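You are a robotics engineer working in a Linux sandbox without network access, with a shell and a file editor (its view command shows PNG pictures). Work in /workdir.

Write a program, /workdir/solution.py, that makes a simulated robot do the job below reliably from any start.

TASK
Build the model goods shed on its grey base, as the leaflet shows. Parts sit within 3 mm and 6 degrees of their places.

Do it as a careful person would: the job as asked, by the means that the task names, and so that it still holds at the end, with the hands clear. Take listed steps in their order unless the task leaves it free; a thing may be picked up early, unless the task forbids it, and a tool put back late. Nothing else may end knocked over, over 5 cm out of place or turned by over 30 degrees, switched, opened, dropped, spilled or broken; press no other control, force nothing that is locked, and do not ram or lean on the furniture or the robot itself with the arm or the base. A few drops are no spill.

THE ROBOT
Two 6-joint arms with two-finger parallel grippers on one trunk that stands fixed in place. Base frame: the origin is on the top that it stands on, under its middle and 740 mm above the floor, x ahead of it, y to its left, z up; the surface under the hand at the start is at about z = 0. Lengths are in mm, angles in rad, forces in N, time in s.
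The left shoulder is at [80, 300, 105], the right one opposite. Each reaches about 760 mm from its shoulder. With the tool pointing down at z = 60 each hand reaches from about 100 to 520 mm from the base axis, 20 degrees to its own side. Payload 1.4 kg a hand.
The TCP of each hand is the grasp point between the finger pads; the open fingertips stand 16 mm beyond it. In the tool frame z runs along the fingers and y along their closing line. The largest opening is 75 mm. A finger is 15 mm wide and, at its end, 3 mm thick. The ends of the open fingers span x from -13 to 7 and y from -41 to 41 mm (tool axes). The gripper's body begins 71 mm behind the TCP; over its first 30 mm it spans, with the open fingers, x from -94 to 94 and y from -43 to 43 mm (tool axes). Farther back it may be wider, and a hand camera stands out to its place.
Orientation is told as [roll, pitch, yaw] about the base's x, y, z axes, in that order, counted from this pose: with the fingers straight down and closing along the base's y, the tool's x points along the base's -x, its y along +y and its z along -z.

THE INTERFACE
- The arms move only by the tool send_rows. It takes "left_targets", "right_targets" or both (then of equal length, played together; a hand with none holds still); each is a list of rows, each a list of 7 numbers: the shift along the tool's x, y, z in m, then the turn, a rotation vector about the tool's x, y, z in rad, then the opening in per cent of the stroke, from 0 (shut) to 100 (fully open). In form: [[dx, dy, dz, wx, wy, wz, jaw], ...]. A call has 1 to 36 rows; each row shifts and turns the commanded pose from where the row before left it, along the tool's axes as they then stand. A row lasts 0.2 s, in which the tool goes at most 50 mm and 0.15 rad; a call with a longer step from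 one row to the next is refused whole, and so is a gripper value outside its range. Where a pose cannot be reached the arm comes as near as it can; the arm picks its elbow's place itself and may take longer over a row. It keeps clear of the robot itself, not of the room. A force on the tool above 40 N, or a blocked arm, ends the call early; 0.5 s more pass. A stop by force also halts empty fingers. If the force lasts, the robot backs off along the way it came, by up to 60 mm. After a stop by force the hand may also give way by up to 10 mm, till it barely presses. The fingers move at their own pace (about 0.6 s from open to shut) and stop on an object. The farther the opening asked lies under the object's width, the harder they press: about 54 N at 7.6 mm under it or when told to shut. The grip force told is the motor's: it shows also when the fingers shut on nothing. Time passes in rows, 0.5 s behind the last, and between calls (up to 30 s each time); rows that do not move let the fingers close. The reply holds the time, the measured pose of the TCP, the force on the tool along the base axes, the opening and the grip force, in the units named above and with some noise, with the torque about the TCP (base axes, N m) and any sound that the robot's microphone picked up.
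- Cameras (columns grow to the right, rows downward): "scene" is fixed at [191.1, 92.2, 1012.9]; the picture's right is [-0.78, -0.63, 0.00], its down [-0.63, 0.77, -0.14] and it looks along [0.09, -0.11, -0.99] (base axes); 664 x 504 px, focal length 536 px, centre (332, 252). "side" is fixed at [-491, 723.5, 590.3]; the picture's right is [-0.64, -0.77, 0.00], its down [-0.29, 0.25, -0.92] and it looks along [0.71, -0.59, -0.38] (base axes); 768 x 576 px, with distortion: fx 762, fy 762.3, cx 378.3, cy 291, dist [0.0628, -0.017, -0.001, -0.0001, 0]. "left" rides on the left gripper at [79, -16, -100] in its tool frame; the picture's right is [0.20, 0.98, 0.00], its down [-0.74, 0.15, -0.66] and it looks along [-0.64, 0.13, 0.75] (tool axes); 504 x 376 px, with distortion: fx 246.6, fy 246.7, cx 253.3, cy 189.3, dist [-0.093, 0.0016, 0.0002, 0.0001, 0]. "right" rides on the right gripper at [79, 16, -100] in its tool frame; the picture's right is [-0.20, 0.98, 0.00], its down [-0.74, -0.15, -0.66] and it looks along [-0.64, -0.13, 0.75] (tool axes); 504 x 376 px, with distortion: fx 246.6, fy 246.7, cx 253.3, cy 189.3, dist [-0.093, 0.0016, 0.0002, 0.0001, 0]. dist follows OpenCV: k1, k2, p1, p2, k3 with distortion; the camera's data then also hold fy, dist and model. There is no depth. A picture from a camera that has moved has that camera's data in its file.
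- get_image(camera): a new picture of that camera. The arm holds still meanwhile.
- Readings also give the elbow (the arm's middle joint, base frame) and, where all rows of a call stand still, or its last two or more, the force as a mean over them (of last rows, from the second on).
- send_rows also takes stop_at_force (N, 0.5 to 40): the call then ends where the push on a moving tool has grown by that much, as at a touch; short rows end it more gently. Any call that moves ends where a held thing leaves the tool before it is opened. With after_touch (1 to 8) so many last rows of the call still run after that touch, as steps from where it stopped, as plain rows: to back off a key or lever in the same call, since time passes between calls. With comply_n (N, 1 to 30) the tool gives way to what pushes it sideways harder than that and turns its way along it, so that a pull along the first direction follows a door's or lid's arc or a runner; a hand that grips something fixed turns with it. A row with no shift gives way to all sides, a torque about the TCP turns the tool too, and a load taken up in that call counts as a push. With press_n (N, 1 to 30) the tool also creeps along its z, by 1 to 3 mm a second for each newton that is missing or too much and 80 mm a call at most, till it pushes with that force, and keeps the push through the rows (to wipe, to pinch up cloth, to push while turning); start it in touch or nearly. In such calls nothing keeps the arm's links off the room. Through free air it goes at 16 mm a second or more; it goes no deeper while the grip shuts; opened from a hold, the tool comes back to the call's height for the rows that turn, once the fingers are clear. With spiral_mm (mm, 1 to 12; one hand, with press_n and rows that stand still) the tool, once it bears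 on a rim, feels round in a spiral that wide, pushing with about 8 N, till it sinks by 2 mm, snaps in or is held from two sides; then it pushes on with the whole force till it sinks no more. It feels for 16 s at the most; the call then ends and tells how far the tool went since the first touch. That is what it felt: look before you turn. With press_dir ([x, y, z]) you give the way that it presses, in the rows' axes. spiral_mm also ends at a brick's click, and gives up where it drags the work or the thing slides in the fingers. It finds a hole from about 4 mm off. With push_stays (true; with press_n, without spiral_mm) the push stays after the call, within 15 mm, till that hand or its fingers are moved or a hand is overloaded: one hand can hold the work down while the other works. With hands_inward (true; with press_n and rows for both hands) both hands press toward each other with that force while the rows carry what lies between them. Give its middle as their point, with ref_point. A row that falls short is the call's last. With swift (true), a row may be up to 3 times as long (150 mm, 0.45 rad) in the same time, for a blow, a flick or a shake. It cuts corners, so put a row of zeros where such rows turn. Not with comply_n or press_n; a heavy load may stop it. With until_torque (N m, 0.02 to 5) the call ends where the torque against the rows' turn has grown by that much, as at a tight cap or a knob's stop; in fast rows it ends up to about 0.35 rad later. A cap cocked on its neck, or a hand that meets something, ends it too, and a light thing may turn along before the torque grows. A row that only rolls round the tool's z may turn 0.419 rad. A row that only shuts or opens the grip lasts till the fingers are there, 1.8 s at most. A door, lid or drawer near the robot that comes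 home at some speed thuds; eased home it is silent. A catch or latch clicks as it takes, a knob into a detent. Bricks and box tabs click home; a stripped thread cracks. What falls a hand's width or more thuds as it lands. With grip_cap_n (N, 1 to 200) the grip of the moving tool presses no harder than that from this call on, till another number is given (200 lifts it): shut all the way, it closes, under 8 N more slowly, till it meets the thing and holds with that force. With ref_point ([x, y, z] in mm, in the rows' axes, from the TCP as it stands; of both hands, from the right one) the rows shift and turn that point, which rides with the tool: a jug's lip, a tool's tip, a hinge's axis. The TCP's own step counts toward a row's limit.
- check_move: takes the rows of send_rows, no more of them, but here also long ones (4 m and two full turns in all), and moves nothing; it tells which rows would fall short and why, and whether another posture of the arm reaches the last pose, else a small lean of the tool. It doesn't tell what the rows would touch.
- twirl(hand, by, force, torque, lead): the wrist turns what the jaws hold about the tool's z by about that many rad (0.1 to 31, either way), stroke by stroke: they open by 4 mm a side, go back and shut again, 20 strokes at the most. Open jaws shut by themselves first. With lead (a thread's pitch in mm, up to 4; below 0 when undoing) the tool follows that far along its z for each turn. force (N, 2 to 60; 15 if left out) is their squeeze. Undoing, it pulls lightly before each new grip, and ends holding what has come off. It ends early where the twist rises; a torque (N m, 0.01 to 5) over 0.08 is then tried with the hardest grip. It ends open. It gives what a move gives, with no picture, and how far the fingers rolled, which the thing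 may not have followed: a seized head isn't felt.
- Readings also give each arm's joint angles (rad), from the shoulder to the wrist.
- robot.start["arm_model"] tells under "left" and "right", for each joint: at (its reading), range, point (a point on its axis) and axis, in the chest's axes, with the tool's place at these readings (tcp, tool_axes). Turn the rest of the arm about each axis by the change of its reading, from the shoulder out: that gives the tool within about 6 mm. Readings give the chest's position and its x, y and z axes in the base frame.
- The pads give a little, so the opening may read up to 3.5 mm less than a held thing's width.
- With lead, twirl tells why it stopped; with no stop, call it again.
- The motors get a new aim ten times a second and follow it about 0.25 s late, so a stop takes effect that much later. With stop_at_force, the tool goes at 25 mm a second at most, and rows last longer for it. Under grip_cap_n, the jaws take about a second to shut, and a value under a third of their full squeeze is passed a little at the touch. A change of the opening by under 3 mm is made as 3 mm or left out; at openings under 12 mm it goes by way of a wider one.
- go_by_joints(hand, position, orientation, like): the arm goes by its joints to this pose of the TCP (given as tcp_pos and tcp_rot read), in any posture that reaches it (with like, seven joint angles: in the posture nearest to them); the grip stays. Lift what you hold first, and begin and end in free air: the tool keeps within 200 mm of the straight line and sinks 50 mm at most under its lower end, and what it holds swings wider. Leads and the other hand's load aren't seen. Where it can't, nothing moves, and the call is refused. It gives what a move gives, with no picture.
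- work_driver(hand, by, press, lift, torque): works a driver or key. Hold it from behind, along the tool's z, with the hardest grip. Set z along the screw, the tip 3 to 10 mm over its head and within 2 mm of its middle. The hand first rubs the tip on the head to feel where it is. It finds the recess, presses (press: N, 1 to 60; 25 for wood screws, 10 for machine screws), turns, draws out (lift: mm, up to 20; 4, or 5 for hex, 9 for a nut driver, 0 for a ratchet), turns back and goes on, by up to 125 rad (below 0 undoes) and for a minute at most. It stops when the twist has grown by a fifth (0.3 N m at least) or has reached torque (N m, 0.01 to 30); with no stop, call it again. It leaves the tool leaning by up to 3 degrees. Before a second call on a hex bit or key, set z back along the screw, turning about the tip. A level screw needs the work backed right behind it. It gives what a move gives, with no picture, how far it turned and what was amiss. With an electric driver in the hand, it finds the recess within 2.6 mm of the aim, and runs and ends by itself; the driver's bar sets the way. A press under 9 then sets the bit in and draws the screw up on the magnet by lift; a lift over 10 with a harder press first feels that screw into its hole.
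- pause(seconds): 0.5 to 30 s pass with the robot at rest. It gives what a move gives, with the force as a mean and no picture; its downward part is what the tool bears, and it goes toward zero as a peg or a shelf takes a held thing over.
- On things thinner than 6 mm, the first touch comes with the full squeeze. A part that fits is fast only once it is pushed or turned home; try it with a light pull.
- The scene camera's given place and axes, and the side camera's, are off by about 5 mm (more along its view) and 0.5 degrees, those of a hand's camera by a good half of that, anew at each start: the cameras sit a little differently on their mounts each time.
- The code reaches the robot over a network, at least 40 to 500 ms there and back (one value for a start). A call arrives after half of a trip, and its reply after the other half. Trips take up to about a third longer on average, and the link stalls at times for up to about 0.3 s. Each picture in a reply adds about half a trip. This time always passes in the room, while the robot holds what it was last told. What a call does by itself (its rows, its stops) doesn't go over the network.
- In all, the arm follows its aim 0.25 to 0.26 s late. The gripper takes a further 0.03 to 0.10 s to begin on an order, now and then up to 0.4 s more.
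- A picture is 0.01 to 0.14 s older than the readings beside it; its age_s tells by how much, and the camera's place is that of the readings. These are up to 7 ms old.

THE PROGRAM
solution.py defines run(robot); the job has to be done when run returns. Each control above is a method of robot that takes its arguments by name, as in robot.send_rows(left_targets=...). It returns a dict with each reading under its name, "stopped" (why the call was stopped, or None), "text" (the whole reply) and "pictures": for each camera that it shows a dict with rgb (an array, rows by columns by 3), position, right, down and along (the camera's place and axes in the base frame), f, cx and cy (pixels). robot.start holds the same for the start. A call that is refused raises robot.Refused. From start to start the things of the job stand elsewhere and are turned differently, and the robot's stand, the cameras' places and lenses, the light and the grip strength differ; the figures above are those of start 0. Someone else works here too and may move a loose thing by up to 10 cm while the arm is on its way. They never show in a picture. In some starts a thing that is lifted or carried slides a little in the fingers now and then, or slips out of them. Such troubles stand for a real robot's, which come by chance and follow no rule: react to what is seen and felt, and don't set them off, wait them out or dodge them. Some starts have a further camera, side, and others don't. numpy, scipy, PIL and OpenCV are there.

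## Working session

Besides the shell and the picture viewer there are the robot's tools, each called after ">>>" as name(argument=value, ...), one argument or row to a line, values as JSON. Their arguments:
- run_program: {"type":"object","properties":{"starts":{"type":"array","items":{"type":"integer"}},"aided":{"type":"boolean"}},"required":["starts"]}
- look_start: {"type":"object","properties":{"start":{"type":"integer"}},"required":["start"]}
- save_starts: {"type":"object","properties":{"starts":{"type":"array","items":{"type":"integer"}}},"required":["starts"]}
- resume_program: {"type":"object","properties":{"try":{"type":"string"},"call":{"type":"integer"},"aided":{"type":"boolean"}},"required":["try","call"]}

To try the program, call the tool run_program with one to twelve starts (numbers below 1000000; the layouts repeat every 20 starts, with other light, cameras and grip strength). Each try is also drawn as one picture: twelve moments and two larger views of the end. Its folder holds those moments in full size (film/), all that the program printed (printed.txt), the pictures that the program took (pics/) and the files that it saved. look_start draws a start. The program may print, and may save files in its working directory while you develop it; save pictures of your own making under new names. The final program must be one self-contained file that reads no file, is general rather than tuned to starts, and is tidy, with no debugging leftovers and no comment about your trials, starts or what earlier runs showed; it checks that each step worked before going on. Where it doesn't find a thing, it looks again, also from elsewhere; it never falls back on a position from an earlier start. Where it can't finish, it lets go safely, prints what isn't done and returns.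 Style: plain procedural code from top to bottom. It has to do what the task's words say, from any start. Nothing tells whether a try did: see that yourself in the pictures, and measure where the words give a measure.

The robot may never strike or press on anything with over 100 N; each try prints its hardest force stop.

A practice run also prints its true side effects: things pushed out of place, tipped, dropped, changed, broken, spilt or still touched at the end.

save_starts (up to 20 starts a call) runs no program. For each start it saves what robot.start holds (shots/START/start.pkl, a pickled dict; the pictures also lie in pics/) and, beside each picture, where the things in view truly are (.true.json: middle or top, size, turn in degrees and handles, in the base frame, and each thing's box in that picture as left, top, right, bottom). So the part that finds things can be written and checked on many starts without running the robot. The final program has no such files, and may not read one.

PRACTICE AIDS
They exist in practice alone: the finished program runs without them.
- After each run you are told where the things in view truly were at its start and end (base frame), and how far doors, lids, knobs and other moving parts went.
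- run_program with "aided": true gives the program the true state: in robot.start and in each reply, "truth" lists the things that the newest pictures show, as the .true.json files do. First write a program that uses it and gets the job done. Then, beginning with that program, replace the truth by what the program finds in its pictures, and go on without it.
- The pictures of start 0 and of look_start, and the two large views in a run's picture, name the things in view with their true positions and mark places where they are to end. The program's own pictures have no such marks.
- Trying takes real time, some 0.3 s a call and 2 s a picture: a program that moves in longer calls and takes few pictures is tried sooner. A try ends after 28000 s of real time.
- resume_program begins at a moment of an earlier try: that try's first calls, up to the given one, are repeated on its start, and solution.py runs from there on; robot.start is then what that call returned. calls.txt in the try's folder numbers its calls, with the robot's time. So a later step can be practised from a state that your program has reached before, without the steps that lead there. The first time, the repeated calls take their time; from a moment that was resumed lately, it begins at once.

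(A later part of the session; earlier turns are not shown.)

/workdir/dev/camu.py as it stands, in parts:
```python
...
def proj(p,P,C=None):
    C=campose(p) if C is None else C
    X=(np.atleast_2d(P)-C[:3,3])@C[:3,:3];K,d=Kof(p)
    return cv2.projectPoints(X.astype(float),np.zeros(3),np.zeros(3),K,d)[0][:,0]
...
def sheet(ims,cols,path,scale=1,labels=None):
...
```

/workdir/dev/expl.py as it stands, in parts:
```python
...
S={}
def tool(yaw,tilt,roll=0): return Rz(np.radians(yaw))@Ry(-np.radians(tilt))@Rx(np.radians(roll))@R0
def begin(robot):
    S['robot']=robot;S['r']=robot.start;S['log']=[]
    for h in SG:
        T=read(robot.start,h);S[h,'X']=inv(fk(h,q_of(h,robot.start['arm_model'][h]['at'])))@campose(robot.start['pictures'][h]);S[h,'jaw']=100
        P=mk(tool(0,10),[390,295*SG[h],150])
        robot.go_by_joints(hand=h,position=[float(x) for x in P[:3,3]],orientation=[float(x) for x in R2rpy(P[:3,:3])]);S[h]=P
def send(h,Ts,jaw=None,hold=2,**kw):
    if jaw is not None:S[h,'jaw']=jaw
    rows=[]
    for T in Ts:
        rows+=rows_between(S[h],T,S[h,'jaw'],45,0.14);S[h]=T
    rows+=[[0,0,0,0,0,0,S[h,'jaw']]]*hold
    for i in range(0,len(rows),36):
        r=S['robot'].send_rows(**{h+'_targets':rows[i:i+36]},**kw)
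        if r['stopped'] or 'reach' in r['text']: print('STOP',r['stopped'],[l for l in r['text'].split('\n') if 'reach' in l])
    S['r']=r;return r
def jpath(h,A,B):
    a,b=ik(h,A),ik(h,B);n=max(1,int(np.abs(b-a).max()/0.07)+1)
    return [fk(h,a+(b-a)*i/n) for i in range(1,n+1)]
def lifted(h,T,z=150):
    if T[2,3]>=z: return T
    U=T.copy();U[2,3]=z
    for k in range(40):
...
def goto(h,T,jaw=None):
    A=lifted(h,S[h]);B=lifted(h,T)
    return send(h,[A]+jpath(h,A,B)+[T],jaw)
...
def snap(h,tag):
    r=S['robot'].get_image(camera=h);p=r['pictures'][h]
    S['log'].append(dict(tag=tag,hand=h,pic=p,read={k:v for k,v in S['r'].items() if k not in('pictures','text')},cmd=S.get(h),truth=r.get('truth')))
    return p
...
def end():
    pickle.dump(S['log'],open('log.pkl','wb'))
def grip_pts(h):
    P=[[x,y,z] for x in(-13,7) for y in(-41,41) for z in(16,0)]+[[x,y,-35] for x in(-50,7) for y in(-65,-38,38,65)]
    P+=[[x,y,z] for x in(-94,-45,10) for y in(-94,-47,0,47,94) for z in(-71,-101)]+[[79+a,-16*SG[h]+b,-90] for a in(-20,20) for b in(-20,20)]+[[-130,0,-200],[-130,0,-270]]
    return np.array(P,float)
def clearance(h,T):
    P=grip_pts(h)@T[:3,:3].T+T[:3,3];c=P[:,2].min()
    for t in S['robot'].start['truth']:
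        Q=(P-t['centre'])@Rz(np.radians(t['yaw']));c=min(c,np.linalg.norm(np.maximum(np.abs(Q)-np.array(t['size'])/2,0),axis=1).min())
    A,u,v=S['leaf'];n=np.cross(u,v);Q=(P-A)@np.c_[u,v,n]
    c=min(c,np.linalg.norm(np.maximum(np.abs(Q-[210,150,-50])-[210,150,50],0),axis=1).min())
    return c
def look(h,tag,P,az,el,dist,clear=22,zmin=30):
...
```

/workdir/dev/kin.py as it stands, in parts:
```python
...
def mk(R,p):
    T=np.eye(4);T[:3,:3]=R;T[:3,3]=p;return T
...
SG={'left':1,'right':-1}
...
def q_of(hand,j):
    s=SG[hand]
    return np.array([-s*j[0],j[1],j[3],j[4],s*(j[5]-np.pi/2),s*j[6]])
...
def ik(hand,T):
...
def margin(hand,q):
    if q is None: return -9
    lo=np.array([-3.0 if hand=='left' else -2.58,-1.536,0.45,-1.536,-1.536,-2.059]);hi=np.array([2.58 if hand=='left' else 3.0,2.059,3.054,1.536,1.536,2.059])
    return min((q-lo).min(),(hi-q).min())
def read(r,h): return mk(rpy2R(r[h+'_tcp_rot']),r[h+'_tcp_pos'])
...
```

>>> run_program(
  starts=[36],
  aided=true,
)

```text
start 36: the program ran to its end; ended at 224 s after 100 calls; force stops 0; side effects: none; picture: runs/005_start36/film.png
truly, at the start (base frame, mm): goods shed base middle [321.0, 19.0, 10.0], turned 3.0 degrees; grooved timber post middle [210.0, -127.0, 41.0], turned -90.0 degrees; grooved timber post middle [210.0, -175.0, 41.0], turned -90.0 degrees; grooved timber post middle [210.0, -223.0, 41.0], turned -90.0 degrees; grooved timber post middle [260.0, -127.0, 41.0], turned -90.0 degrees; grooved timber post middle [260.0, -175.0, 41.0], turned -90.0 degrees; grooved timber post middle [260.0, -223.0, 41.0], turned -90.0 degrees; door panel middle [211.0, 227.0, 35.0], turned -90.0 degrees; window panel middle [257.0, 227.0, 35.0], turned -90.0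 degrees; window panel middle [303.0, 227.0, 35.0], turned -90.0 degrees; plain brick panel middle [349.0, 227.0, 35.0], turned -90.0 degrees; plastered partition middle [211.0, 317.0, 50.0], turned -90.0 degrees; brick gable middle [280.0, 317.0, 50.0], turned -90.0 degrees; brick gable middle [350.0, 317.0, 50.0], turned -90.0 degrees; ridge beam middle [431.0, 215.0, 8.0], turned -90.0 degrees; slate roof middle [397.0, -170.0, 26.0], turned -103.0 degrees
truly, at the end (base frame, mm): goods shed base middle [321.0, 19.0, 10.0], turned 3.0 degrees; grooved timber post middle [210.0, -127.0, 41.0], turned -90.0 degrees; grooved timber post middle [210.0, -175.0, 41.0], turned -90.0 degrees; grooved timber post middle [210.0, -223.0, 41.0], turned -90.0 degrees; grooved timber post middle [260.0, -127.0, 41.0], turned -90.0 degrees; grooved timber post middle [260.0, -175.0, 41.0], turned -90.0 degrees; grooved timber post middle [260.0, -223.0, 41.0], turned -90.0 degrees; door panel middle [211.0, 227.0, 35.0], turned -90.0 degrees; window panel middle [257.0, 227.0, 35.0], turned -90.0 degrees; window panel middle [303.0, 227.0, 35.0], turned -90.0 degrees; plain brick panel middle [349.0, 227.0, 35.0], turned -90.0 degrees; plastered partition middle [211.0, 317.0, 50.0], turned -90.0 degrees; brick gable middle [280.0, 317.0, 50.0], turned -90.0 degrees; brick gable middle [350.0, 317.0, 50.0], turned -90.0 degrees; ridge beam middle [431.0, 215.0, 8.0], turned -90.0 degrees; slate roof middle [397.0, -170.0, 26.0], turned -103.0 degrees
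m can: row 16 (row 16: joint 4 at its end (1 is at the shoulder); short by 4.0 mm and 0.052 rad)']
STOP None ['left hand out of reach, approached as far as the arm can: row 1 (row 1: joint 4 at its end (1 is at the shoulder); short by 13.0 mm and 0.052 rad)']
STOP None ['left hand out of reach, approached as far as the arm can: row 1 (row 1: joint 4 at its end (1 is at the shoulder); short by 45.0 mm and 0.017 rad)']
STOP None ['left hand out of reach, approached as far as the arm can: row 1 (row 1: joint 4 at its end (1 is at the shoulder); short by 35.0 mm and 0.0 rad)']
STOP None ['left hand out of reach, approached as far as the arm can: row 1 (row 1: joint 4 at its end (1 is at the shoulder); short by 24.0 mm and 0.122 rad)']
STOP None ['left hand out of reach, approached as far as the arm can: row 1 (row 1: joint 4 at its end (1 is at the shoulder); short by 37.0 mm and 0.105 rad)']
STOP None ['left hand out of reach, approached as far as the arm can: row 1 (row 1: joint 4 at its end (1 is at the shoulder); short by 32.0 mm and 0.0 rad)']
STOP None ['left hand out of reach, approached as far as the arm can: row 1 (row 1: joint 4 at its end (1 is at the shoulder); short by 40.0 mm and 0.0 rad)']
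STOP None ['left hand out of reach, approached as far as the arm can: row 1 (row 1: joint 4 at its end (1 is at the shoulder); short by 36.0 mm and 0.052 rad)']
STOP None ['left hand out of reach, approached as far as the arm can: row 1 (row 1: joint 4 at its end (1 is at the shoulder); short by 33.0 mm and 0.0 rad)']
STOP None ['left hand out of reach, approached as far as the arm can: row 1 (row 1: joint 4 at its end (1 is at the shoulder); short by 37.0 mm and 0.035 rad)']
STOP None ['left hand out of reach, approached as far as the arm can: row 1 (row 1: joint 4 at its end (1 is at the shoulder); short by 35.0 mm and 0.0 rad)']
STOP None ['left hand out of reach, approached as far as the arm can: row 1 (row 1: joint 4 at its end (1 is at the shoulder); short by 38.0 mm and 0.052 rad)']
STOP None ['left hand out of reach, approached as far as the arm can: row 2 (row 2: joint 4 at its end (1 is at the shoulder); short by 16.0 mm and 0.017 rad)']
STOP None ['left hand out of reach, approached as far as the arm can: row 1 (row 1: joint 4 at its end (1 is at the shoulder); short by 20.0 mm and 0.0 rad)']
STOP None ['left hand out of reach, approached as far as the arm can: row 1 (row 1: joint 4 at its end (1 is at the shoulder); short by 19.0 mm and 0.0 rad)']
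```

```bash
cd /workdir/dev; python3 -c "
from camu import *
import glob
L=pickle.load(open(sorted(glob.glob('../runs/*'))[-1]+'/log.pkl','rb'))
A=[l for l in L if l['tag'].startswith('leaf')]
sheet([l['pic']['rgb'][:240][::-1,::-1] for l in A],4,'../v/a.png',1,[l['tag'] for l in A])
A=[(i,l) for i,l in enumerate(L) if not l['tag'].startswith('leaf') and l['tag']!='grip']
sheet([l['pic']['rgb'][:200,90:420] for i,l in A],6,'../v/b.png',1,[str(i)+l['tag'] for i,l in A])
"
```

```text
(no output)
```

View /workdir/v/a.png

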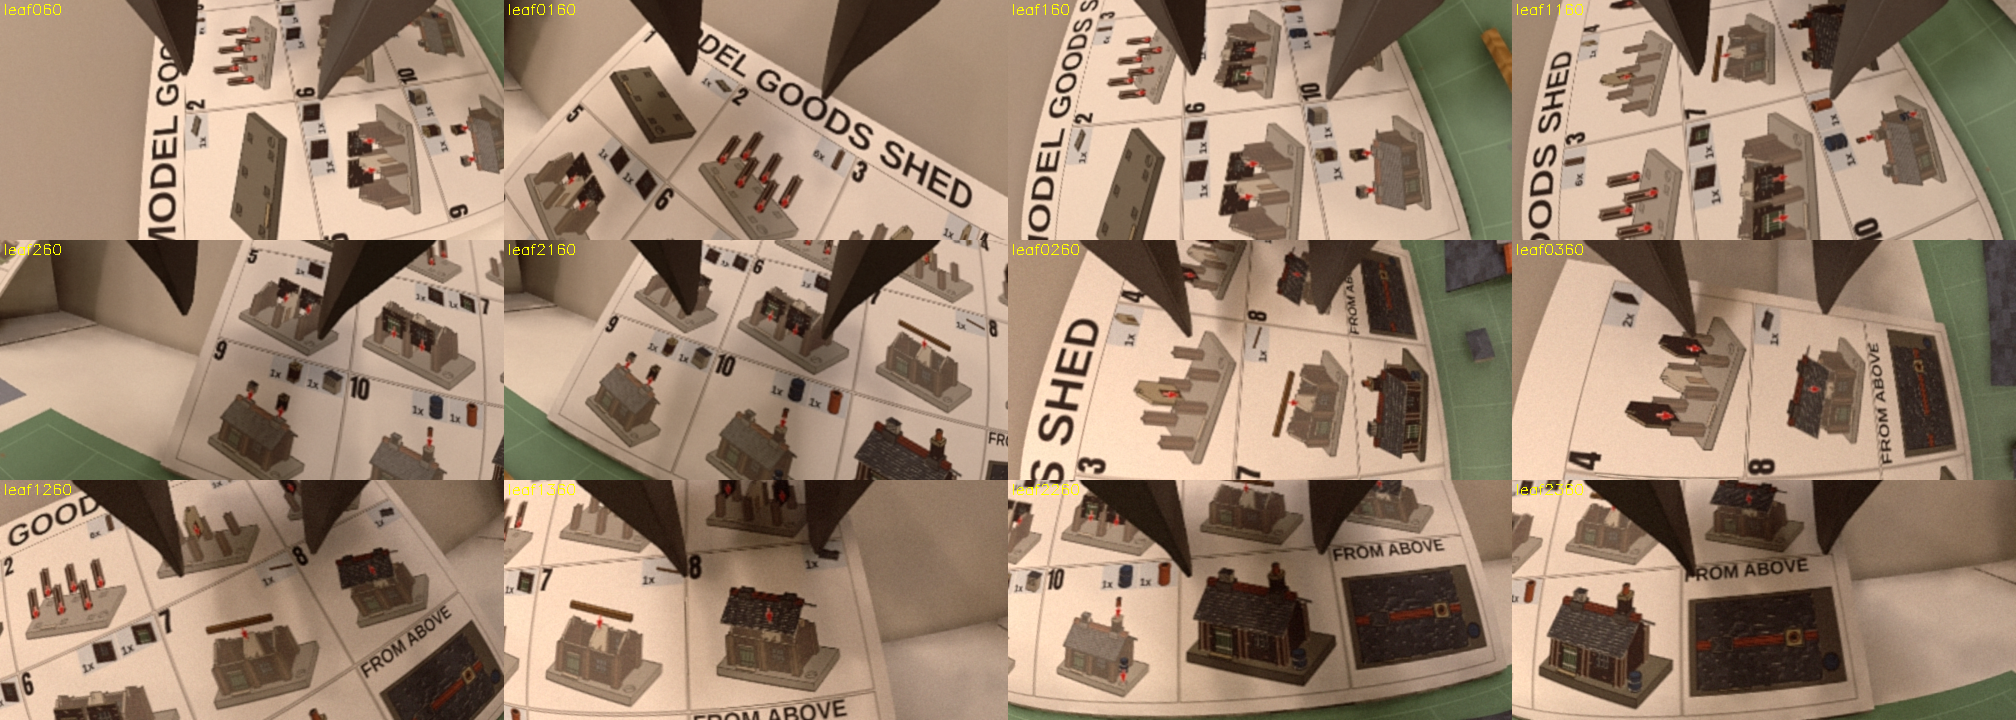

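View /workdir/v/b.png

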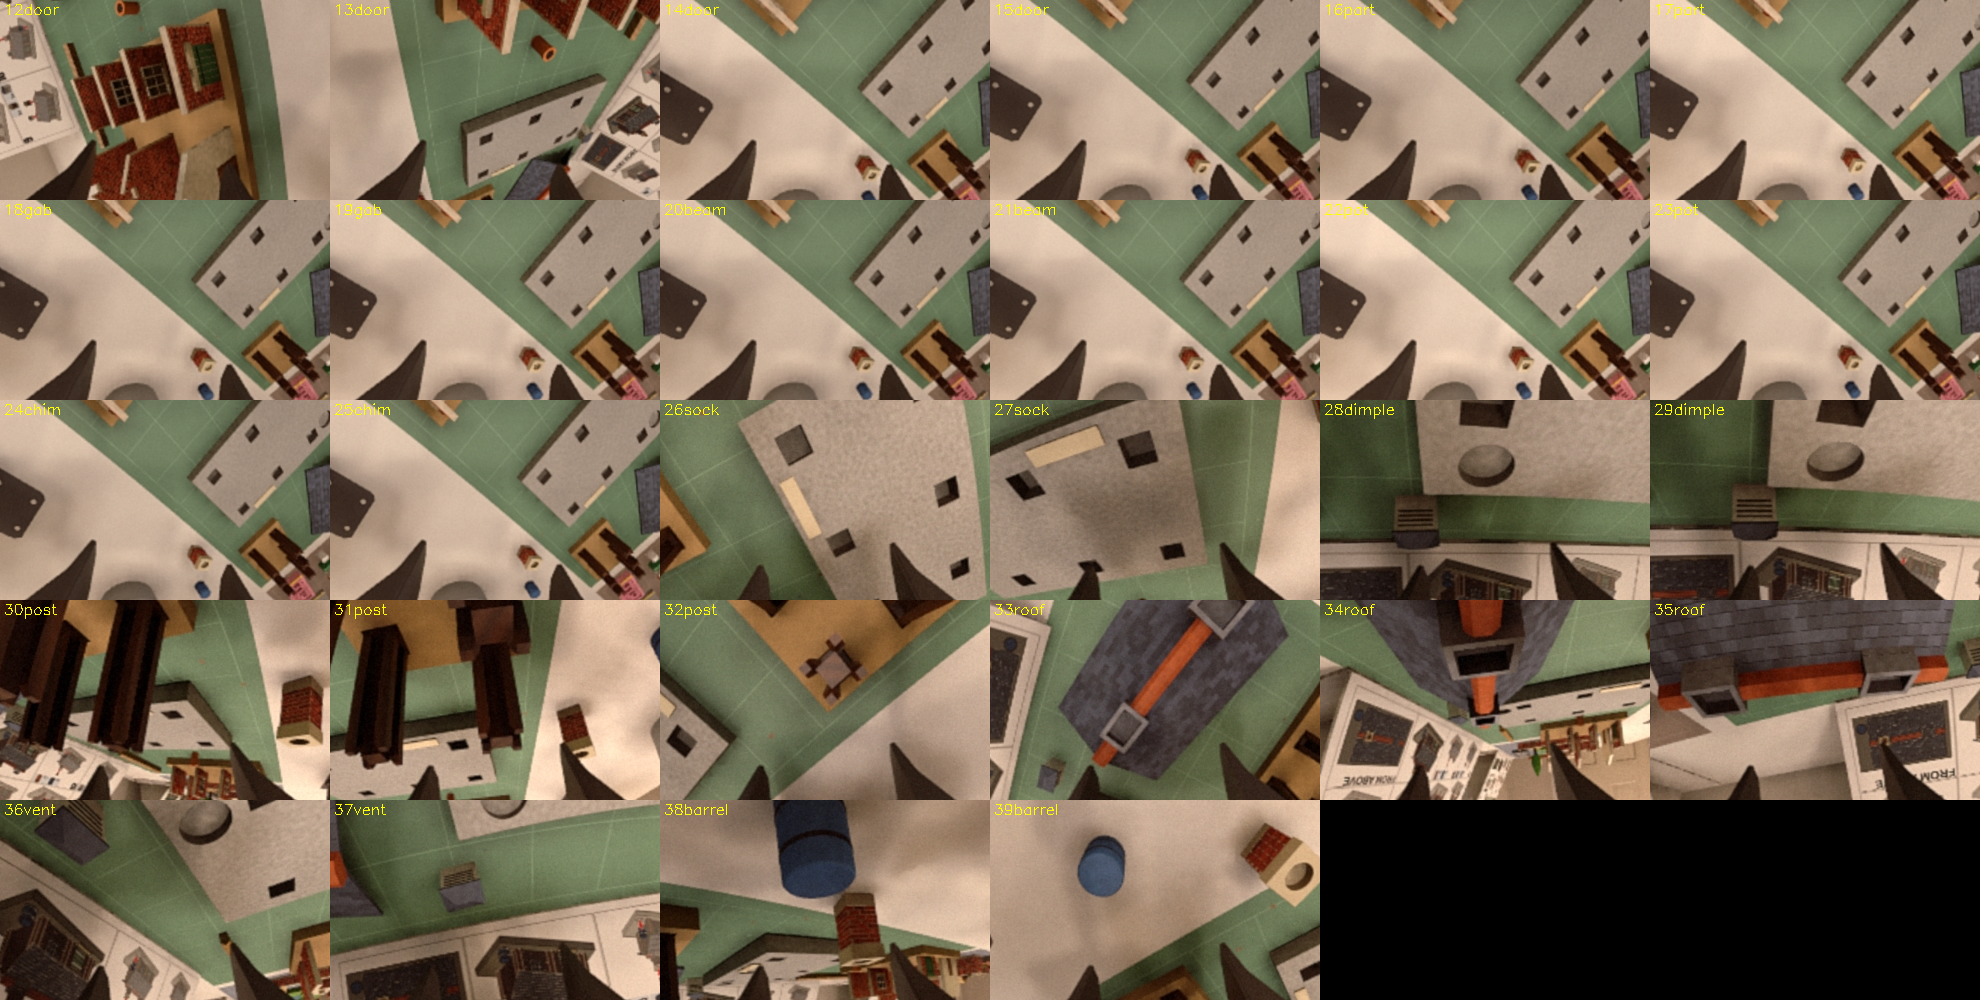

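```bash
cd /workdir/dev; head -3 ../runs/005_start36/printed.txt | cut -c1-300; python3 -c "
from camu import *
import glob
np.set_printoptions(precision=2,suppress=True,linewidth=200)
L=pickle.load(open('../runs/005_start36/log.pkl','rb'))
for l in L[10:15]:
    h=l['hand'];print(l['tag'],ik(h,l['cmd']),q_of(h,l['read'][h+'_joint angles']),l['cmd'][:3,3],l['read'][h+'_tcp_pos'])
A=np.array([470,257,0.]);B=np.array([507,-143,0.]);u=(B-A)/np.linalg.norm(B-A);n=np.array([-u[1],u[0],0]);v=n*0.5+np.array([0,0,0.866])
def rect(p,u0,v0,w=130,h=100,s=5):
    U,V=np.meshgrid(u0+(np.arange(w*s)/s-w/2),v0-(np.arange(h*s)/s-h/2))
    P=A+U.reshape(-1,1)*u+V.reshape(-1,1)*v;m=proj(p,P).astype(np.float32).reshape(h*s,w*s,2)
    return (255*(cv2.remap(p['rgb'],m[...,0],m[...,1],cv2.INTER_CUBIC)/255.)**0.65).astype(np.uint8)
sheet([rect(L[0]['pic'],60,135),rect(L[2]['pic'],60,135),rect(L[4]['pic'],160,135),rect(L[10]['pic'],270,55),rect(L[11]['pic'],360,55),rect(L[9]['pic'],360,135)],3,'../v/a.png')
"
```

```text
STOP None ["left hand out of reach, approached as far as the arm can: row 15 (row 15: the arm would meet the robot's body; short by 8.0 mm and 0.0 rad)"]
STOP None ['left hand out of reach, approached as far as the arm can: row 16 (row 16: joint 4 at its end (1 is at the shoulder); short by 4.0 mm and 0.052 rad)']
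STOP None ['left hand out of reach, approached as far as the arm can: row 1 (row 1: joint 4 at its end (1 is at the shoulder); short by 13.0 mm and 0.052 rad)']
leaf2260 [ 0.66  0.64  1.14  0.72 -0.37 -0.42] [ 0.66  0.67  1.11  0.75 -0.35 -0.41] [511.61  -3.2  113.72] [511.3, -1.7, 104.5]
leaf2360 [ 0.46  0.43  1.47  0.55 -0.25 -0.26] [ 0.47  0.43  1.48  0.56 -0.25 -0.27] [ 520.82 -102.78  113.72] [516.6, -104.4, 107.1]
door [ 0.73 -0.83  2.68  1.08 -0.66  0.37] [ 0.72 -0.8   2.48  1.29 -0.64  0.35] [193.91 266.48  72.71] [189.3, 266.4, 118.6]
door [-1.21 -0.76  2.69  0.7   0.39 -0.65] [-1.21 -0.78  2.5   0.91  0.37 -0.64] [199.55 175.97  60.3 ] [196.2, 179.1, 105.2]
door [-0.87 -0.15  2.25  1.41 -0.15 -1.91] [-1.02 -0.6   2.01  1.51  0.05 -1.52] [168.09 197.32  60.11] [182.9, 196.4, 189.4]
```

View /workdir/v/a.png

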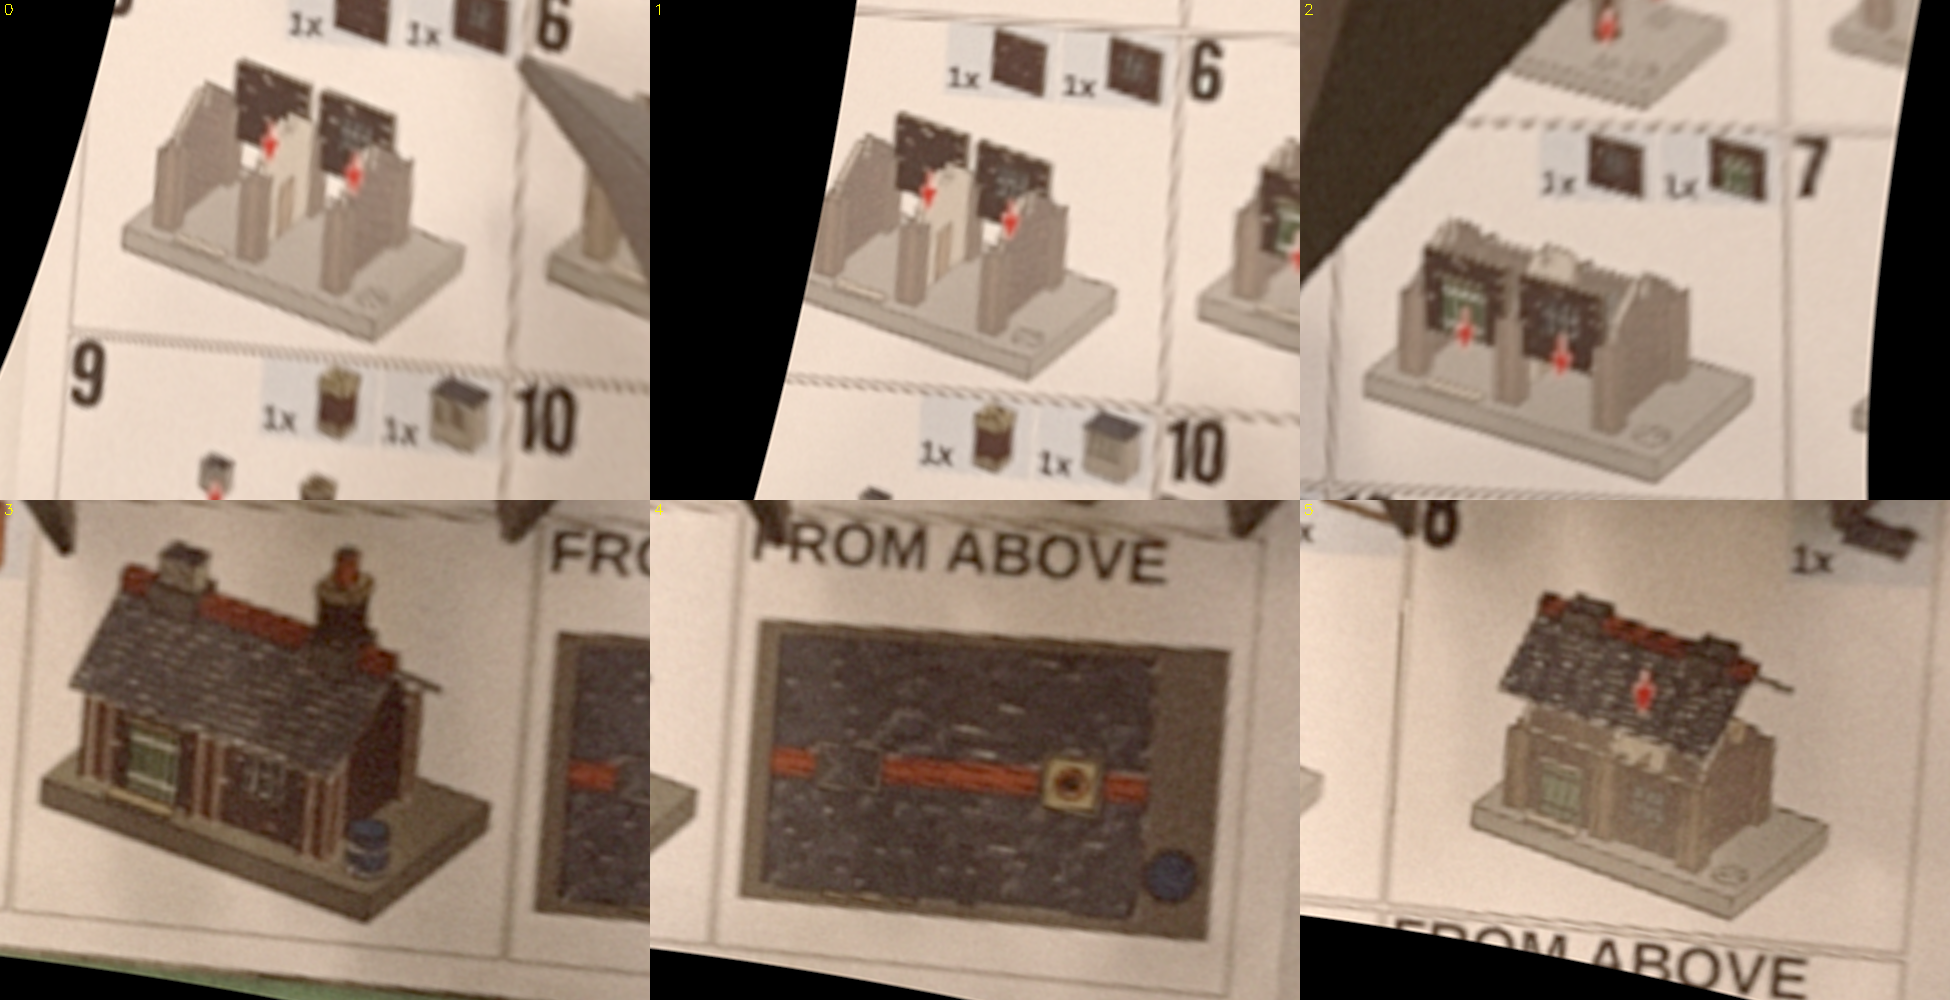

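```bash
cd /workdir
cd dev; python3 - <<'EOF'
s=open('expl.py').read()
s=s.replace("""        if r['stopped'] or 'reach' in r['text']: print('STOP',r['stopped'],[l for l in r['text'].split('\\n') if 'reach' in l])
""","""        if r['stopped'] or 'reach' in r['text']:
            print('STOP',r['stopped'],[l[50:] for l in r['text'].split('\\n') if 'reach' in l])
            P=read(r,h);S[h]=P
            try: r=S['robot'].go_by_joints(hand=h,position=r[h+'_tcp_pos'],orientation=r[h+'_tcp_rot'])
            except Exception as e: print('resync',e)
            break
""")
s=s.replace("    A,u,v=S['leaf']","""    o='left' if h=='right' else 'right';Q=np.r_[grip_pts(o),S.get('held',np.zeros((0,3)))]@S[o][:3,:3].T+S[o][:3,3]
    c=min(c,np.linalg.norm(P[:,None]-Q,axis=2).min()-12,np.hypot(P[:,0]-60,P[:,1]-300*SG[h]).min()-85,np.hypot(P[:,0],P[:,1]).min()-70)
    A,u,v=S['leaf']""")
s+='''
def settle(h,T,n=2):
    for i in range(n):
        M=read(S['r'],h);send(h,[mk(T[:3,:3]@M[:3,:3].T@S[h][:3,:3],S[h][:3,3]+T[:3,3]-M[:3,3])])
def pick(h,P,yaw,tilt,jaw=50,up=70):
    T=mk(tool(yaw,tilt),P);U=T.copy();U[2,3]+=40
    goto(h,U,jaw);settle(h,U);snap(h,'pre');C=S[h].copy();C[2,3]-=40;send(h,[C]);settle(h,T,1);snap(h,'at')
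    r=send(h,[],0,hold=8,grip_cap_n=20);print('opening',r[h+'_opening'],r[h+'_grip_force']);snap(h,'shut')
    C=S[h].copy();S['back']=C.copy();C[2,3]+=up
    if margin(h,ik(h,C))<0.02: C[2,3]-=up/2
    send(h,[C]);snap(h,'held')
def home(h): goto(h,mk(tool(0,10),[330,400*SG[h],150]))
def setleaf(A,B):
    A=np.array(A,float);B=np.array(B,float);u=(B-A)/np.linalg.norm(B-A);n=np.array([-u[1],u[0],0]);S['leaf']=(A,u,n*0.5+np.array([0,0,0.866]))
'''
open('expl.py','w').write(s)
EOF
cat > ../solution.py <<'EOF'
import sys; sys.path.insert(0,'/workdir/dev')
from expl import *
def run(robot):
    begin(robot);setleaf([470,257,0],[507,-143,0])
    home('right')
    goto('left',mk(tool(0,0),[300,130,130]))
    goto('right',mk(tool(90,50),[280,-130,190]));snap('right','grip');snap('side','grip');snap('scene','grip')
    goto('left',mk(tool(-90,0),[300,130,130]));snap('right','grip');snap('side','grip');snap('scene','grip')
    goto('left',mk(tool(70,0),[300,130,130]));snap('right','grip');snap('side','grip')
    for j in (0,10,22,50): send('left',[],j,hold=5);snap('left','jaw')
    snap('right','grip')
    send('left',[],100);home('left')
    # post
    pick('right',[260,-127,75],0,20)
    goto('right',mk(tool(90,25),[290,-30,215]));H=S['right'];snap('right','held')
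    off=tool(0,20).T@np.array([0,0,-1.]);S['held']=np.array([off*k for k in(20,45,70)])
    foot=H[:3,3]+H[:3,:3]@(off*62)
    for az,el in((-90,0),(-90,-25),(-45,0)): look('left','foot',foot,az,el,65,clear=15)
    look('left','whole',H[:3,3]+H[:3,:3]@(off*30),-90,0,110,clear=15)
    home('left');B=S['back'].copy();B[:3,3]=[150,-60,76];goto('right',B);send('right',[],60,hold=5);S['held']=np.zeros((0,3));home('right')
    for name,P in (('door',[211,227,60]),('gable',[280,300,72])):
        pick('left',P,-90,10,40,up=80)
        goto('left',mk(tool(0,20),[310,30,215]));H=S['left'];snap('left','held')
        off=tool(0,10).T@np.array([0,0,-1.]);S['held']=np.array([off*k+[x,0,0] for k in(-10,20,45,70) for x in(-35,0,35,50)])
        c=H[:3,3]+H[:3,:3]@(off*30+[0 if name=='door' else 17,0,0])
        for az,el,d in((90,0,100),(45,0,100),(90,-25,100)): look('right',name,c,az,el,d,clear=15)
        home('right');B=S['back'].copy();B[:3,3]=[130,120,B[2,3]];goto('left',B);send('left',[],60,hold=5);S['held']=np.zeros((0,3));home('left')
    end()
EOF
```

```text
(no output)
```

>>> run_program(
  starts=[36],
  aided=true,
)

```text
start 36: the program ran to its end; ended at 204 s after 81 calls; force stops 0; side effects: none; picture: runs/006_start36/film.png
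truly, at the start (base frame, mm): goods shed base middle [321.0, 19.0, 10.0], turned 3.0 degrees; grooved timber post middle [210.0, -127.0, 41.0], turned -90.0 degrees; grooved timber post middle [210.0, -175.0, 41.0], turned -90.0 degrees; grooved timber post middle [210.0, -223.0, 41.0], turned -90.0 degrees; grooved timber post middle [260.0, -127.0, 41.0], turned -90.0 degrees; grooved timber post middle [260.0, -175.0, 41.0], turned -90.0 degrees; grooved timber post middle [260.0, -223.0, 41.0], turned -90.0 degrees; door panel middle [211.0, 227.0, 35.0], turned -90.0 degrees; window panel middle [257.0, 227.0, 35.0], turned -90.0 degrees; window panel middle [303.0, 227.0, 35.0], turned -90.0 degrees; plain brick panel middle [349.0, 227.0, 35.0], turned -90.0 degrees; plastered partition middle [211.0, 317.0, 50.0], turned -90.0 degrees; brick gable middle [280.0, 317.0, 50.0], turned -90.0 degrees; brick gable middle [350.0, 317.0, 50.0], turned -90.0 degrees; ridge beam middle [431.0, 215.0, 8.0], turned -90.0 degrees; slate roof middle [397.0, -170.0, 26.0], turned -103.0 degrees
truly, at the end (base frame, mm): goods shed base middle [321.0, 19.0, 10.0], turned 3.0 degrees; grooved timber post middle [210.0, -127.0, 41.0], turned -90.0 degrees; grooved timber post middle [210.0, -175.0, 41.0], turned -90.0 degrees; grooved timber post middle [210.0, -223.0, 41.0], turned -90.0 degrees; grooved timber post middle [200.0, -60.0, 8.0], turned -87.0 degrees; grooved timber post middle [260.0, -175.0, 41.0], turned -90.0 degrees; grooved timber post middle [260.0, -223.0, 41.0], turned -90.0 degrees; door panel middle [150.0, 113.0, 5.0], turned -90.0 degrees; window panel middle [257.0, 227.0, 35.0], turned -90.0 degrees; window panel middle [303.0, 227.0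, 35.0], turned -90.0 degrees; plain brick panel middle [349.0, 227.0, 35.0], turned -90.0 degrees; plastered partition middle [211.0, 317.0, 50.0], turned -90.0 degrees; brick gable middle [116.0, 129.0, 46.0], turned -91.0 degrees; brick gable middle [350.0, 317.0, 50.0], turned -90.0 degrees; ridge beam middle [431.0, 215.0, 8.0], turned -90.0 degrees; slate roof middle [397.0, -170.0, 26.0], turned -103.0 degrees
opening 15.7 18.1
none foot
none foot
none foot
opening 10.1 23.3
none door
none door
none door
opening 5.5 21.4
none gable
none gable
none gable
```

```bash
cd /workdir/dev; python3 -c "
from camu import *
import glob
L=pickle.load(open(sorted(glob.glob('../runs/*'))[-1]+'/log.pkl','rb'))
print([(i,l['tag']) for i,l in enumerate(L)])
g=lambda im:(255*(im/255.)**0.6).astype(np.uint8)
A=[(i,l) for i,l in enumerate(L) if l['tag']=='grip']
sheet([g(cv2.resize(l['pic']['rgb'],(600,450))) for i,l in A],3,'../v/a.png',1,[str(i)+l['tag'] for i,l in A])
A=[(i,l) for i,l in enumerate(L) if l['tag']!='grip']
sheet([l['pic']['rgb'][:250,90:420] for i,l in A],6,'../v/b.png',1,[str(i)+l['tag'] for i,l in A])
"
```

```text
[(0, 'grip'), (1, 'grip'), (2, 'grip'), (3, 'grip'), (4, 'grip'), (5, 'grip'), (6, 'grip'), (7, 'grip'), (8, 'jaw'), (9, 'jaw'), (10, 'jaw'), (11, 'jaw'), (12, 'grip'), (13, 'pre'), (14, 'at'), (15, 'shut'), (16, 'held'), (17, 'held'), (18, 'whole'), (19, 'pre'), (20, 'at'), (21, 'shut'), (22, 'held'), (23, 'held'), (24, 'pre'), (25, 'at'), (26, 'shut'), (27, 'held'), (28, 'held')]
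```

View /workdir/v/a.png

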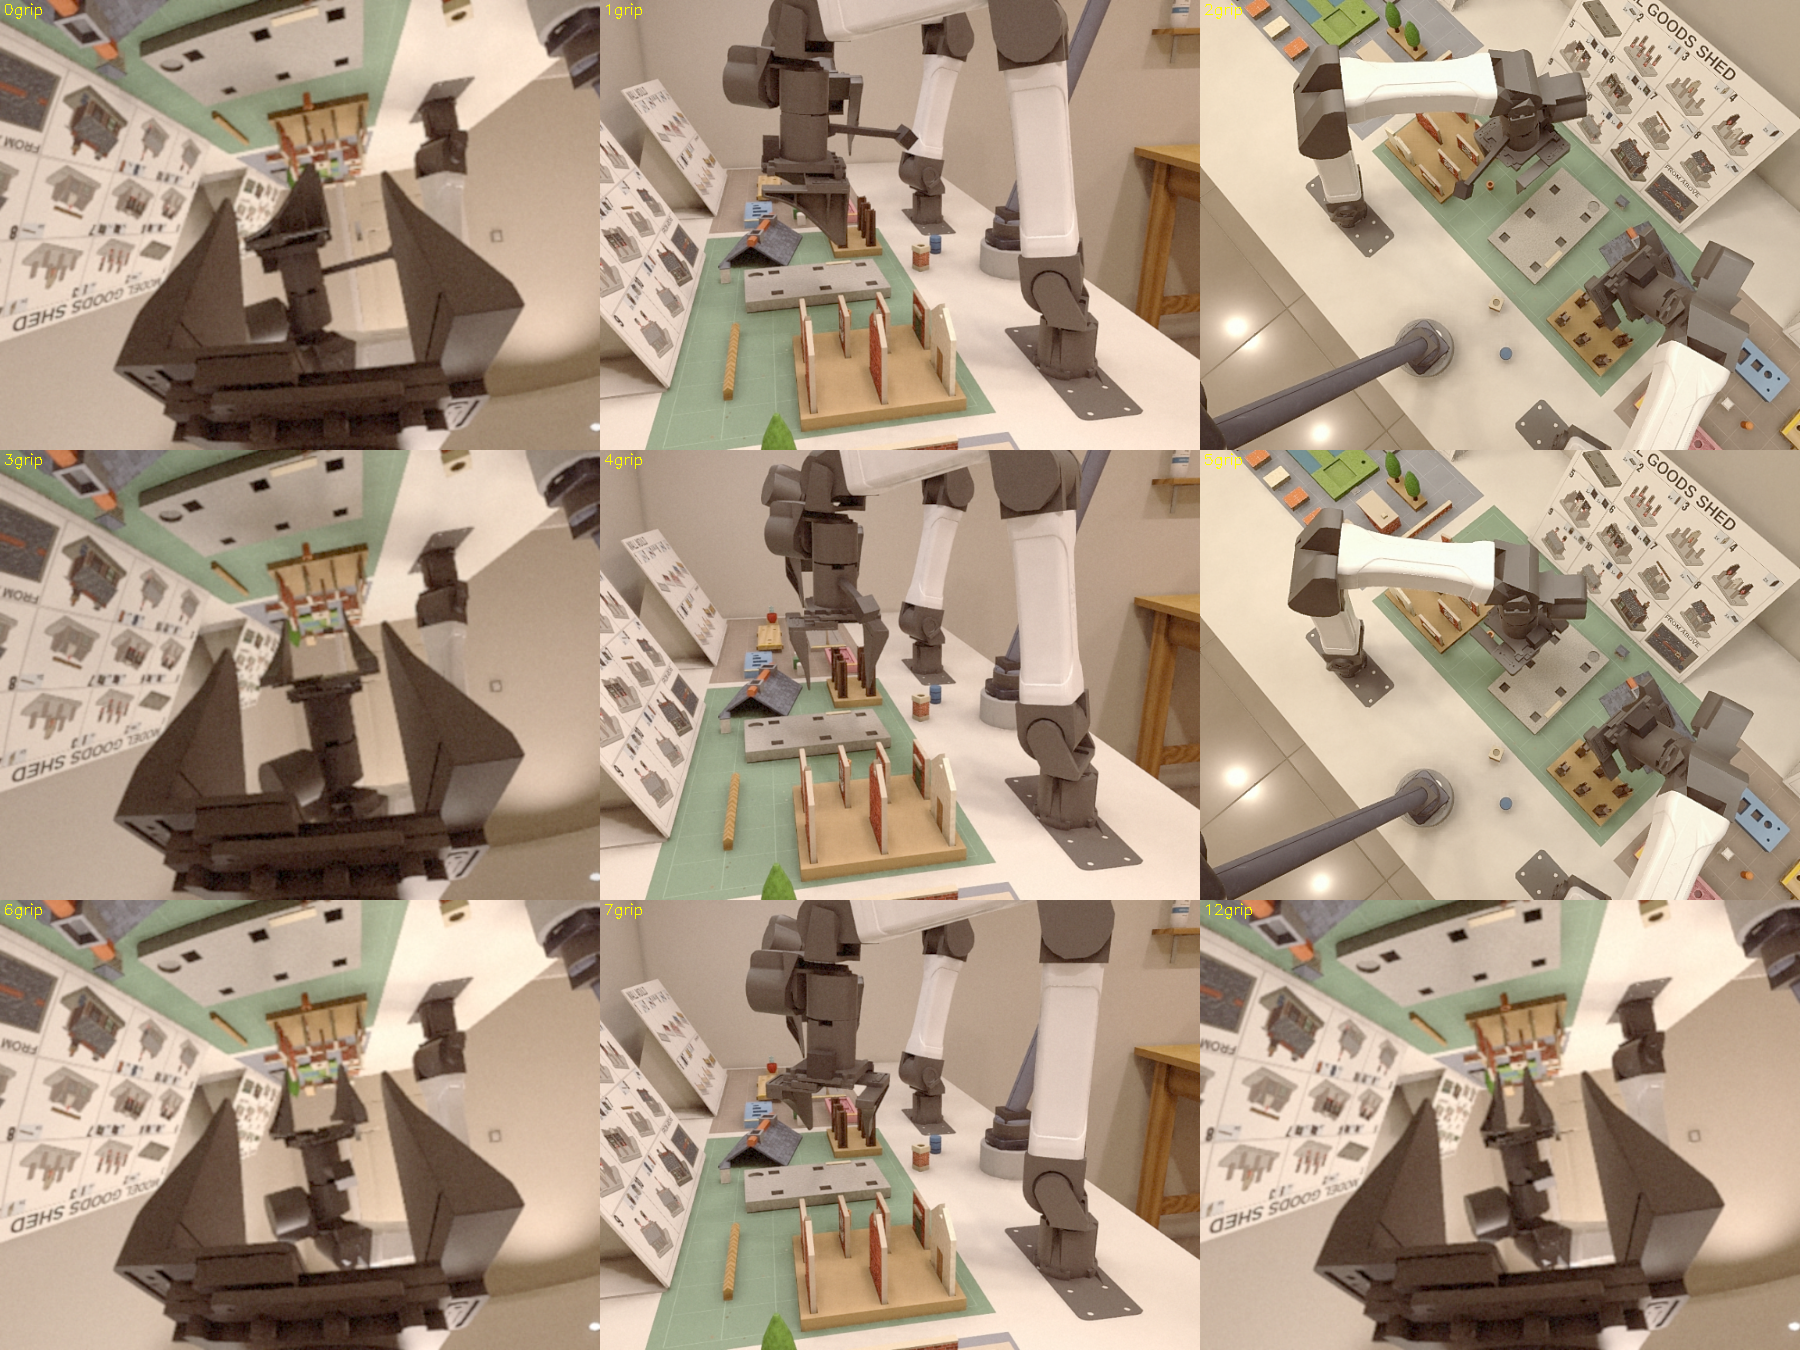

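View /workdir/v/b.png

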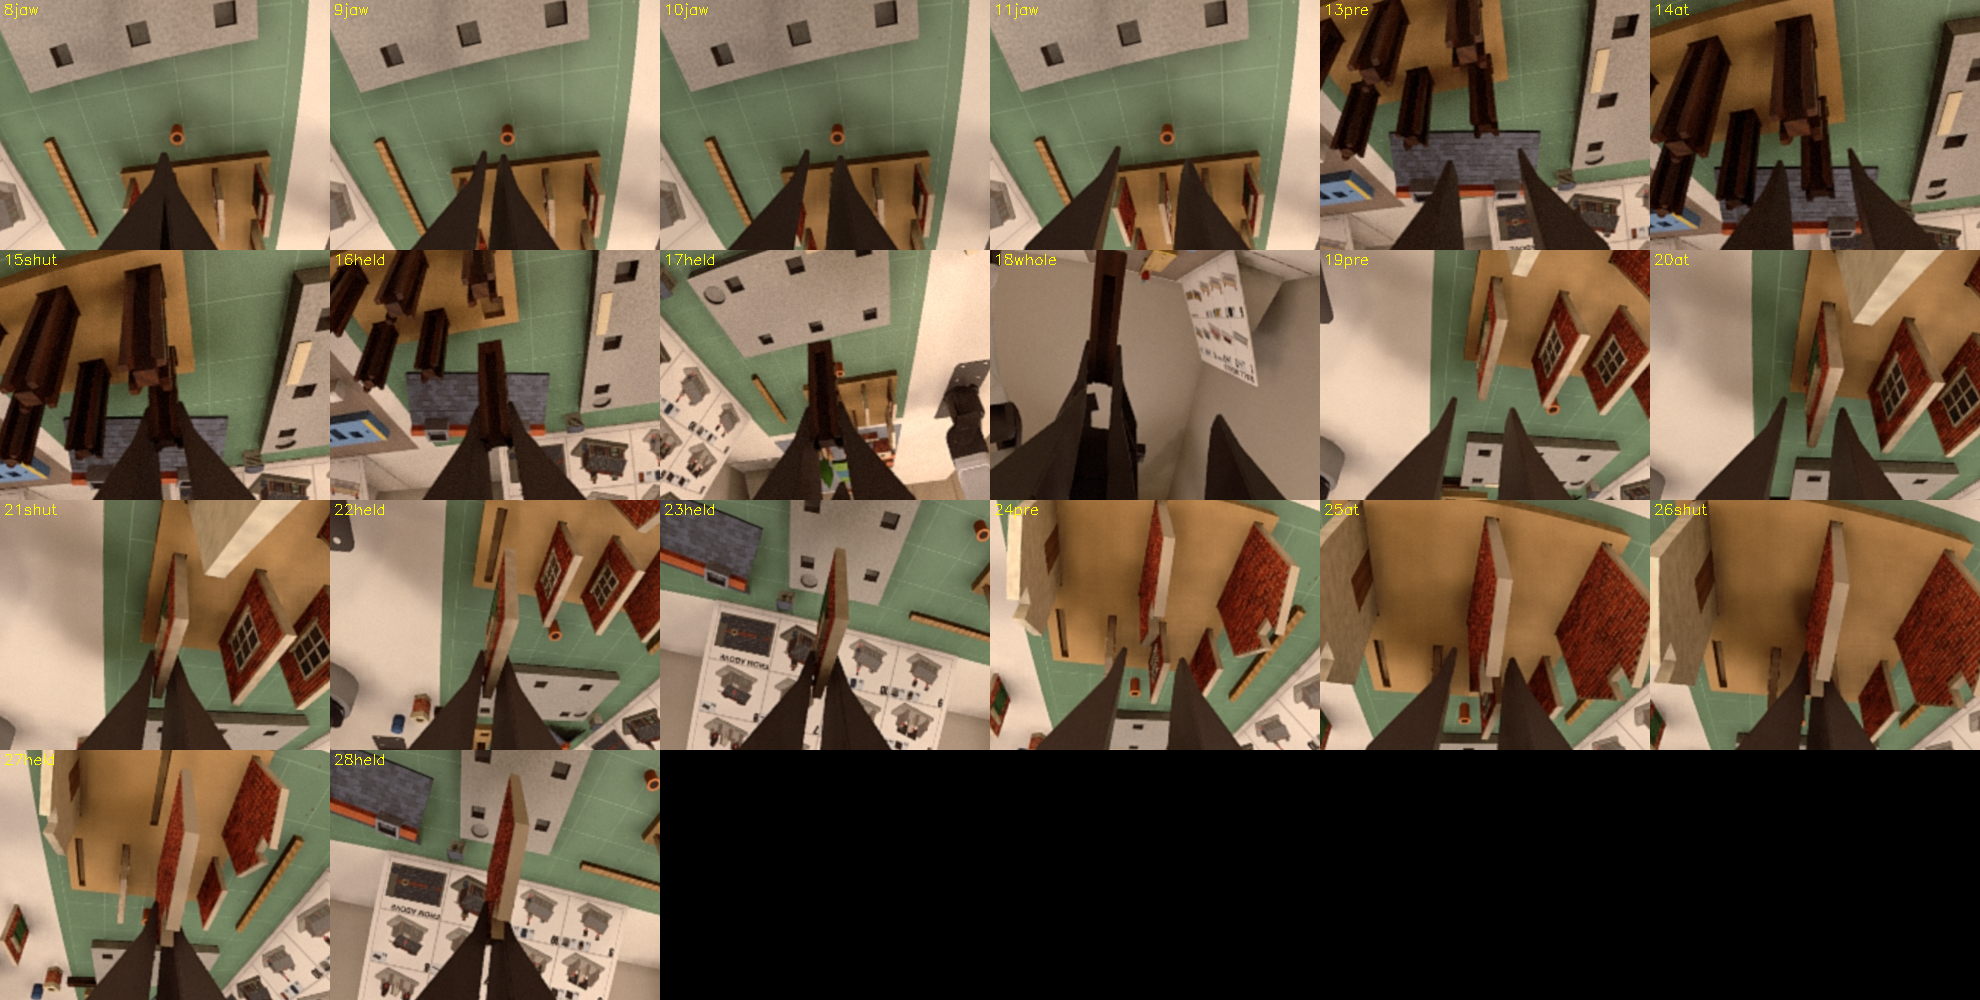

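```bash
cd /workdir/dev; python3 -c "
from camu import *
L=pickle.load(open('../runs/006_start36/log.pkl','rb'))
g=lambda im:(255*(im/255.)**0.5).astype(np.uint8)
def plane(l,ax,off,rng,s=3):
    T=read(l['read'],'left');a=np.arange(rng[0],rng[1],1/s);b=np.arange(-260,40,1/s);A,B=np.meshgrid(a,b)
    P=np.zeros((A.size,3));P[:,ax]=A.ravel();P[:,1-ax]=off;P[:,2]=B.ravel()
    m=proj(l['pic'],P@T[:3,:3].T+T[:3,3]).astype(np.float32).reshape(*A.shape,2)
    im=g(cv2.remap(l['pic']['rgb'],m[...,0],m[...,1],cv2.INTER_CUBIC))
    for x in range(-140,141,20):
        for z in range(-260,41,20): cv2.circle(im,(int((x-rng[0])*s),int((z+260)*s)),3 if x==0 or z==0 else 1,(255,0,0) if x%100 or z%100 else (0,0,255),-1)
    return im
sheet([plane(L[1],0,40,(-160,110)),plane(L[4],1,0,(-110,110)),],2,'../v/a.png')
sheet([g(L[18]['pic']['rgb'][:160,160:260]),g(L[17]['pic']['rgb'][70:230,200:300]),g(pickle.load(open('../runs/005_start36/log.pkl','rb'))[30]['pic']['rgb'][:180,160:280])],3,'../v/b.png',4)
"
```

```text
(no output)
```

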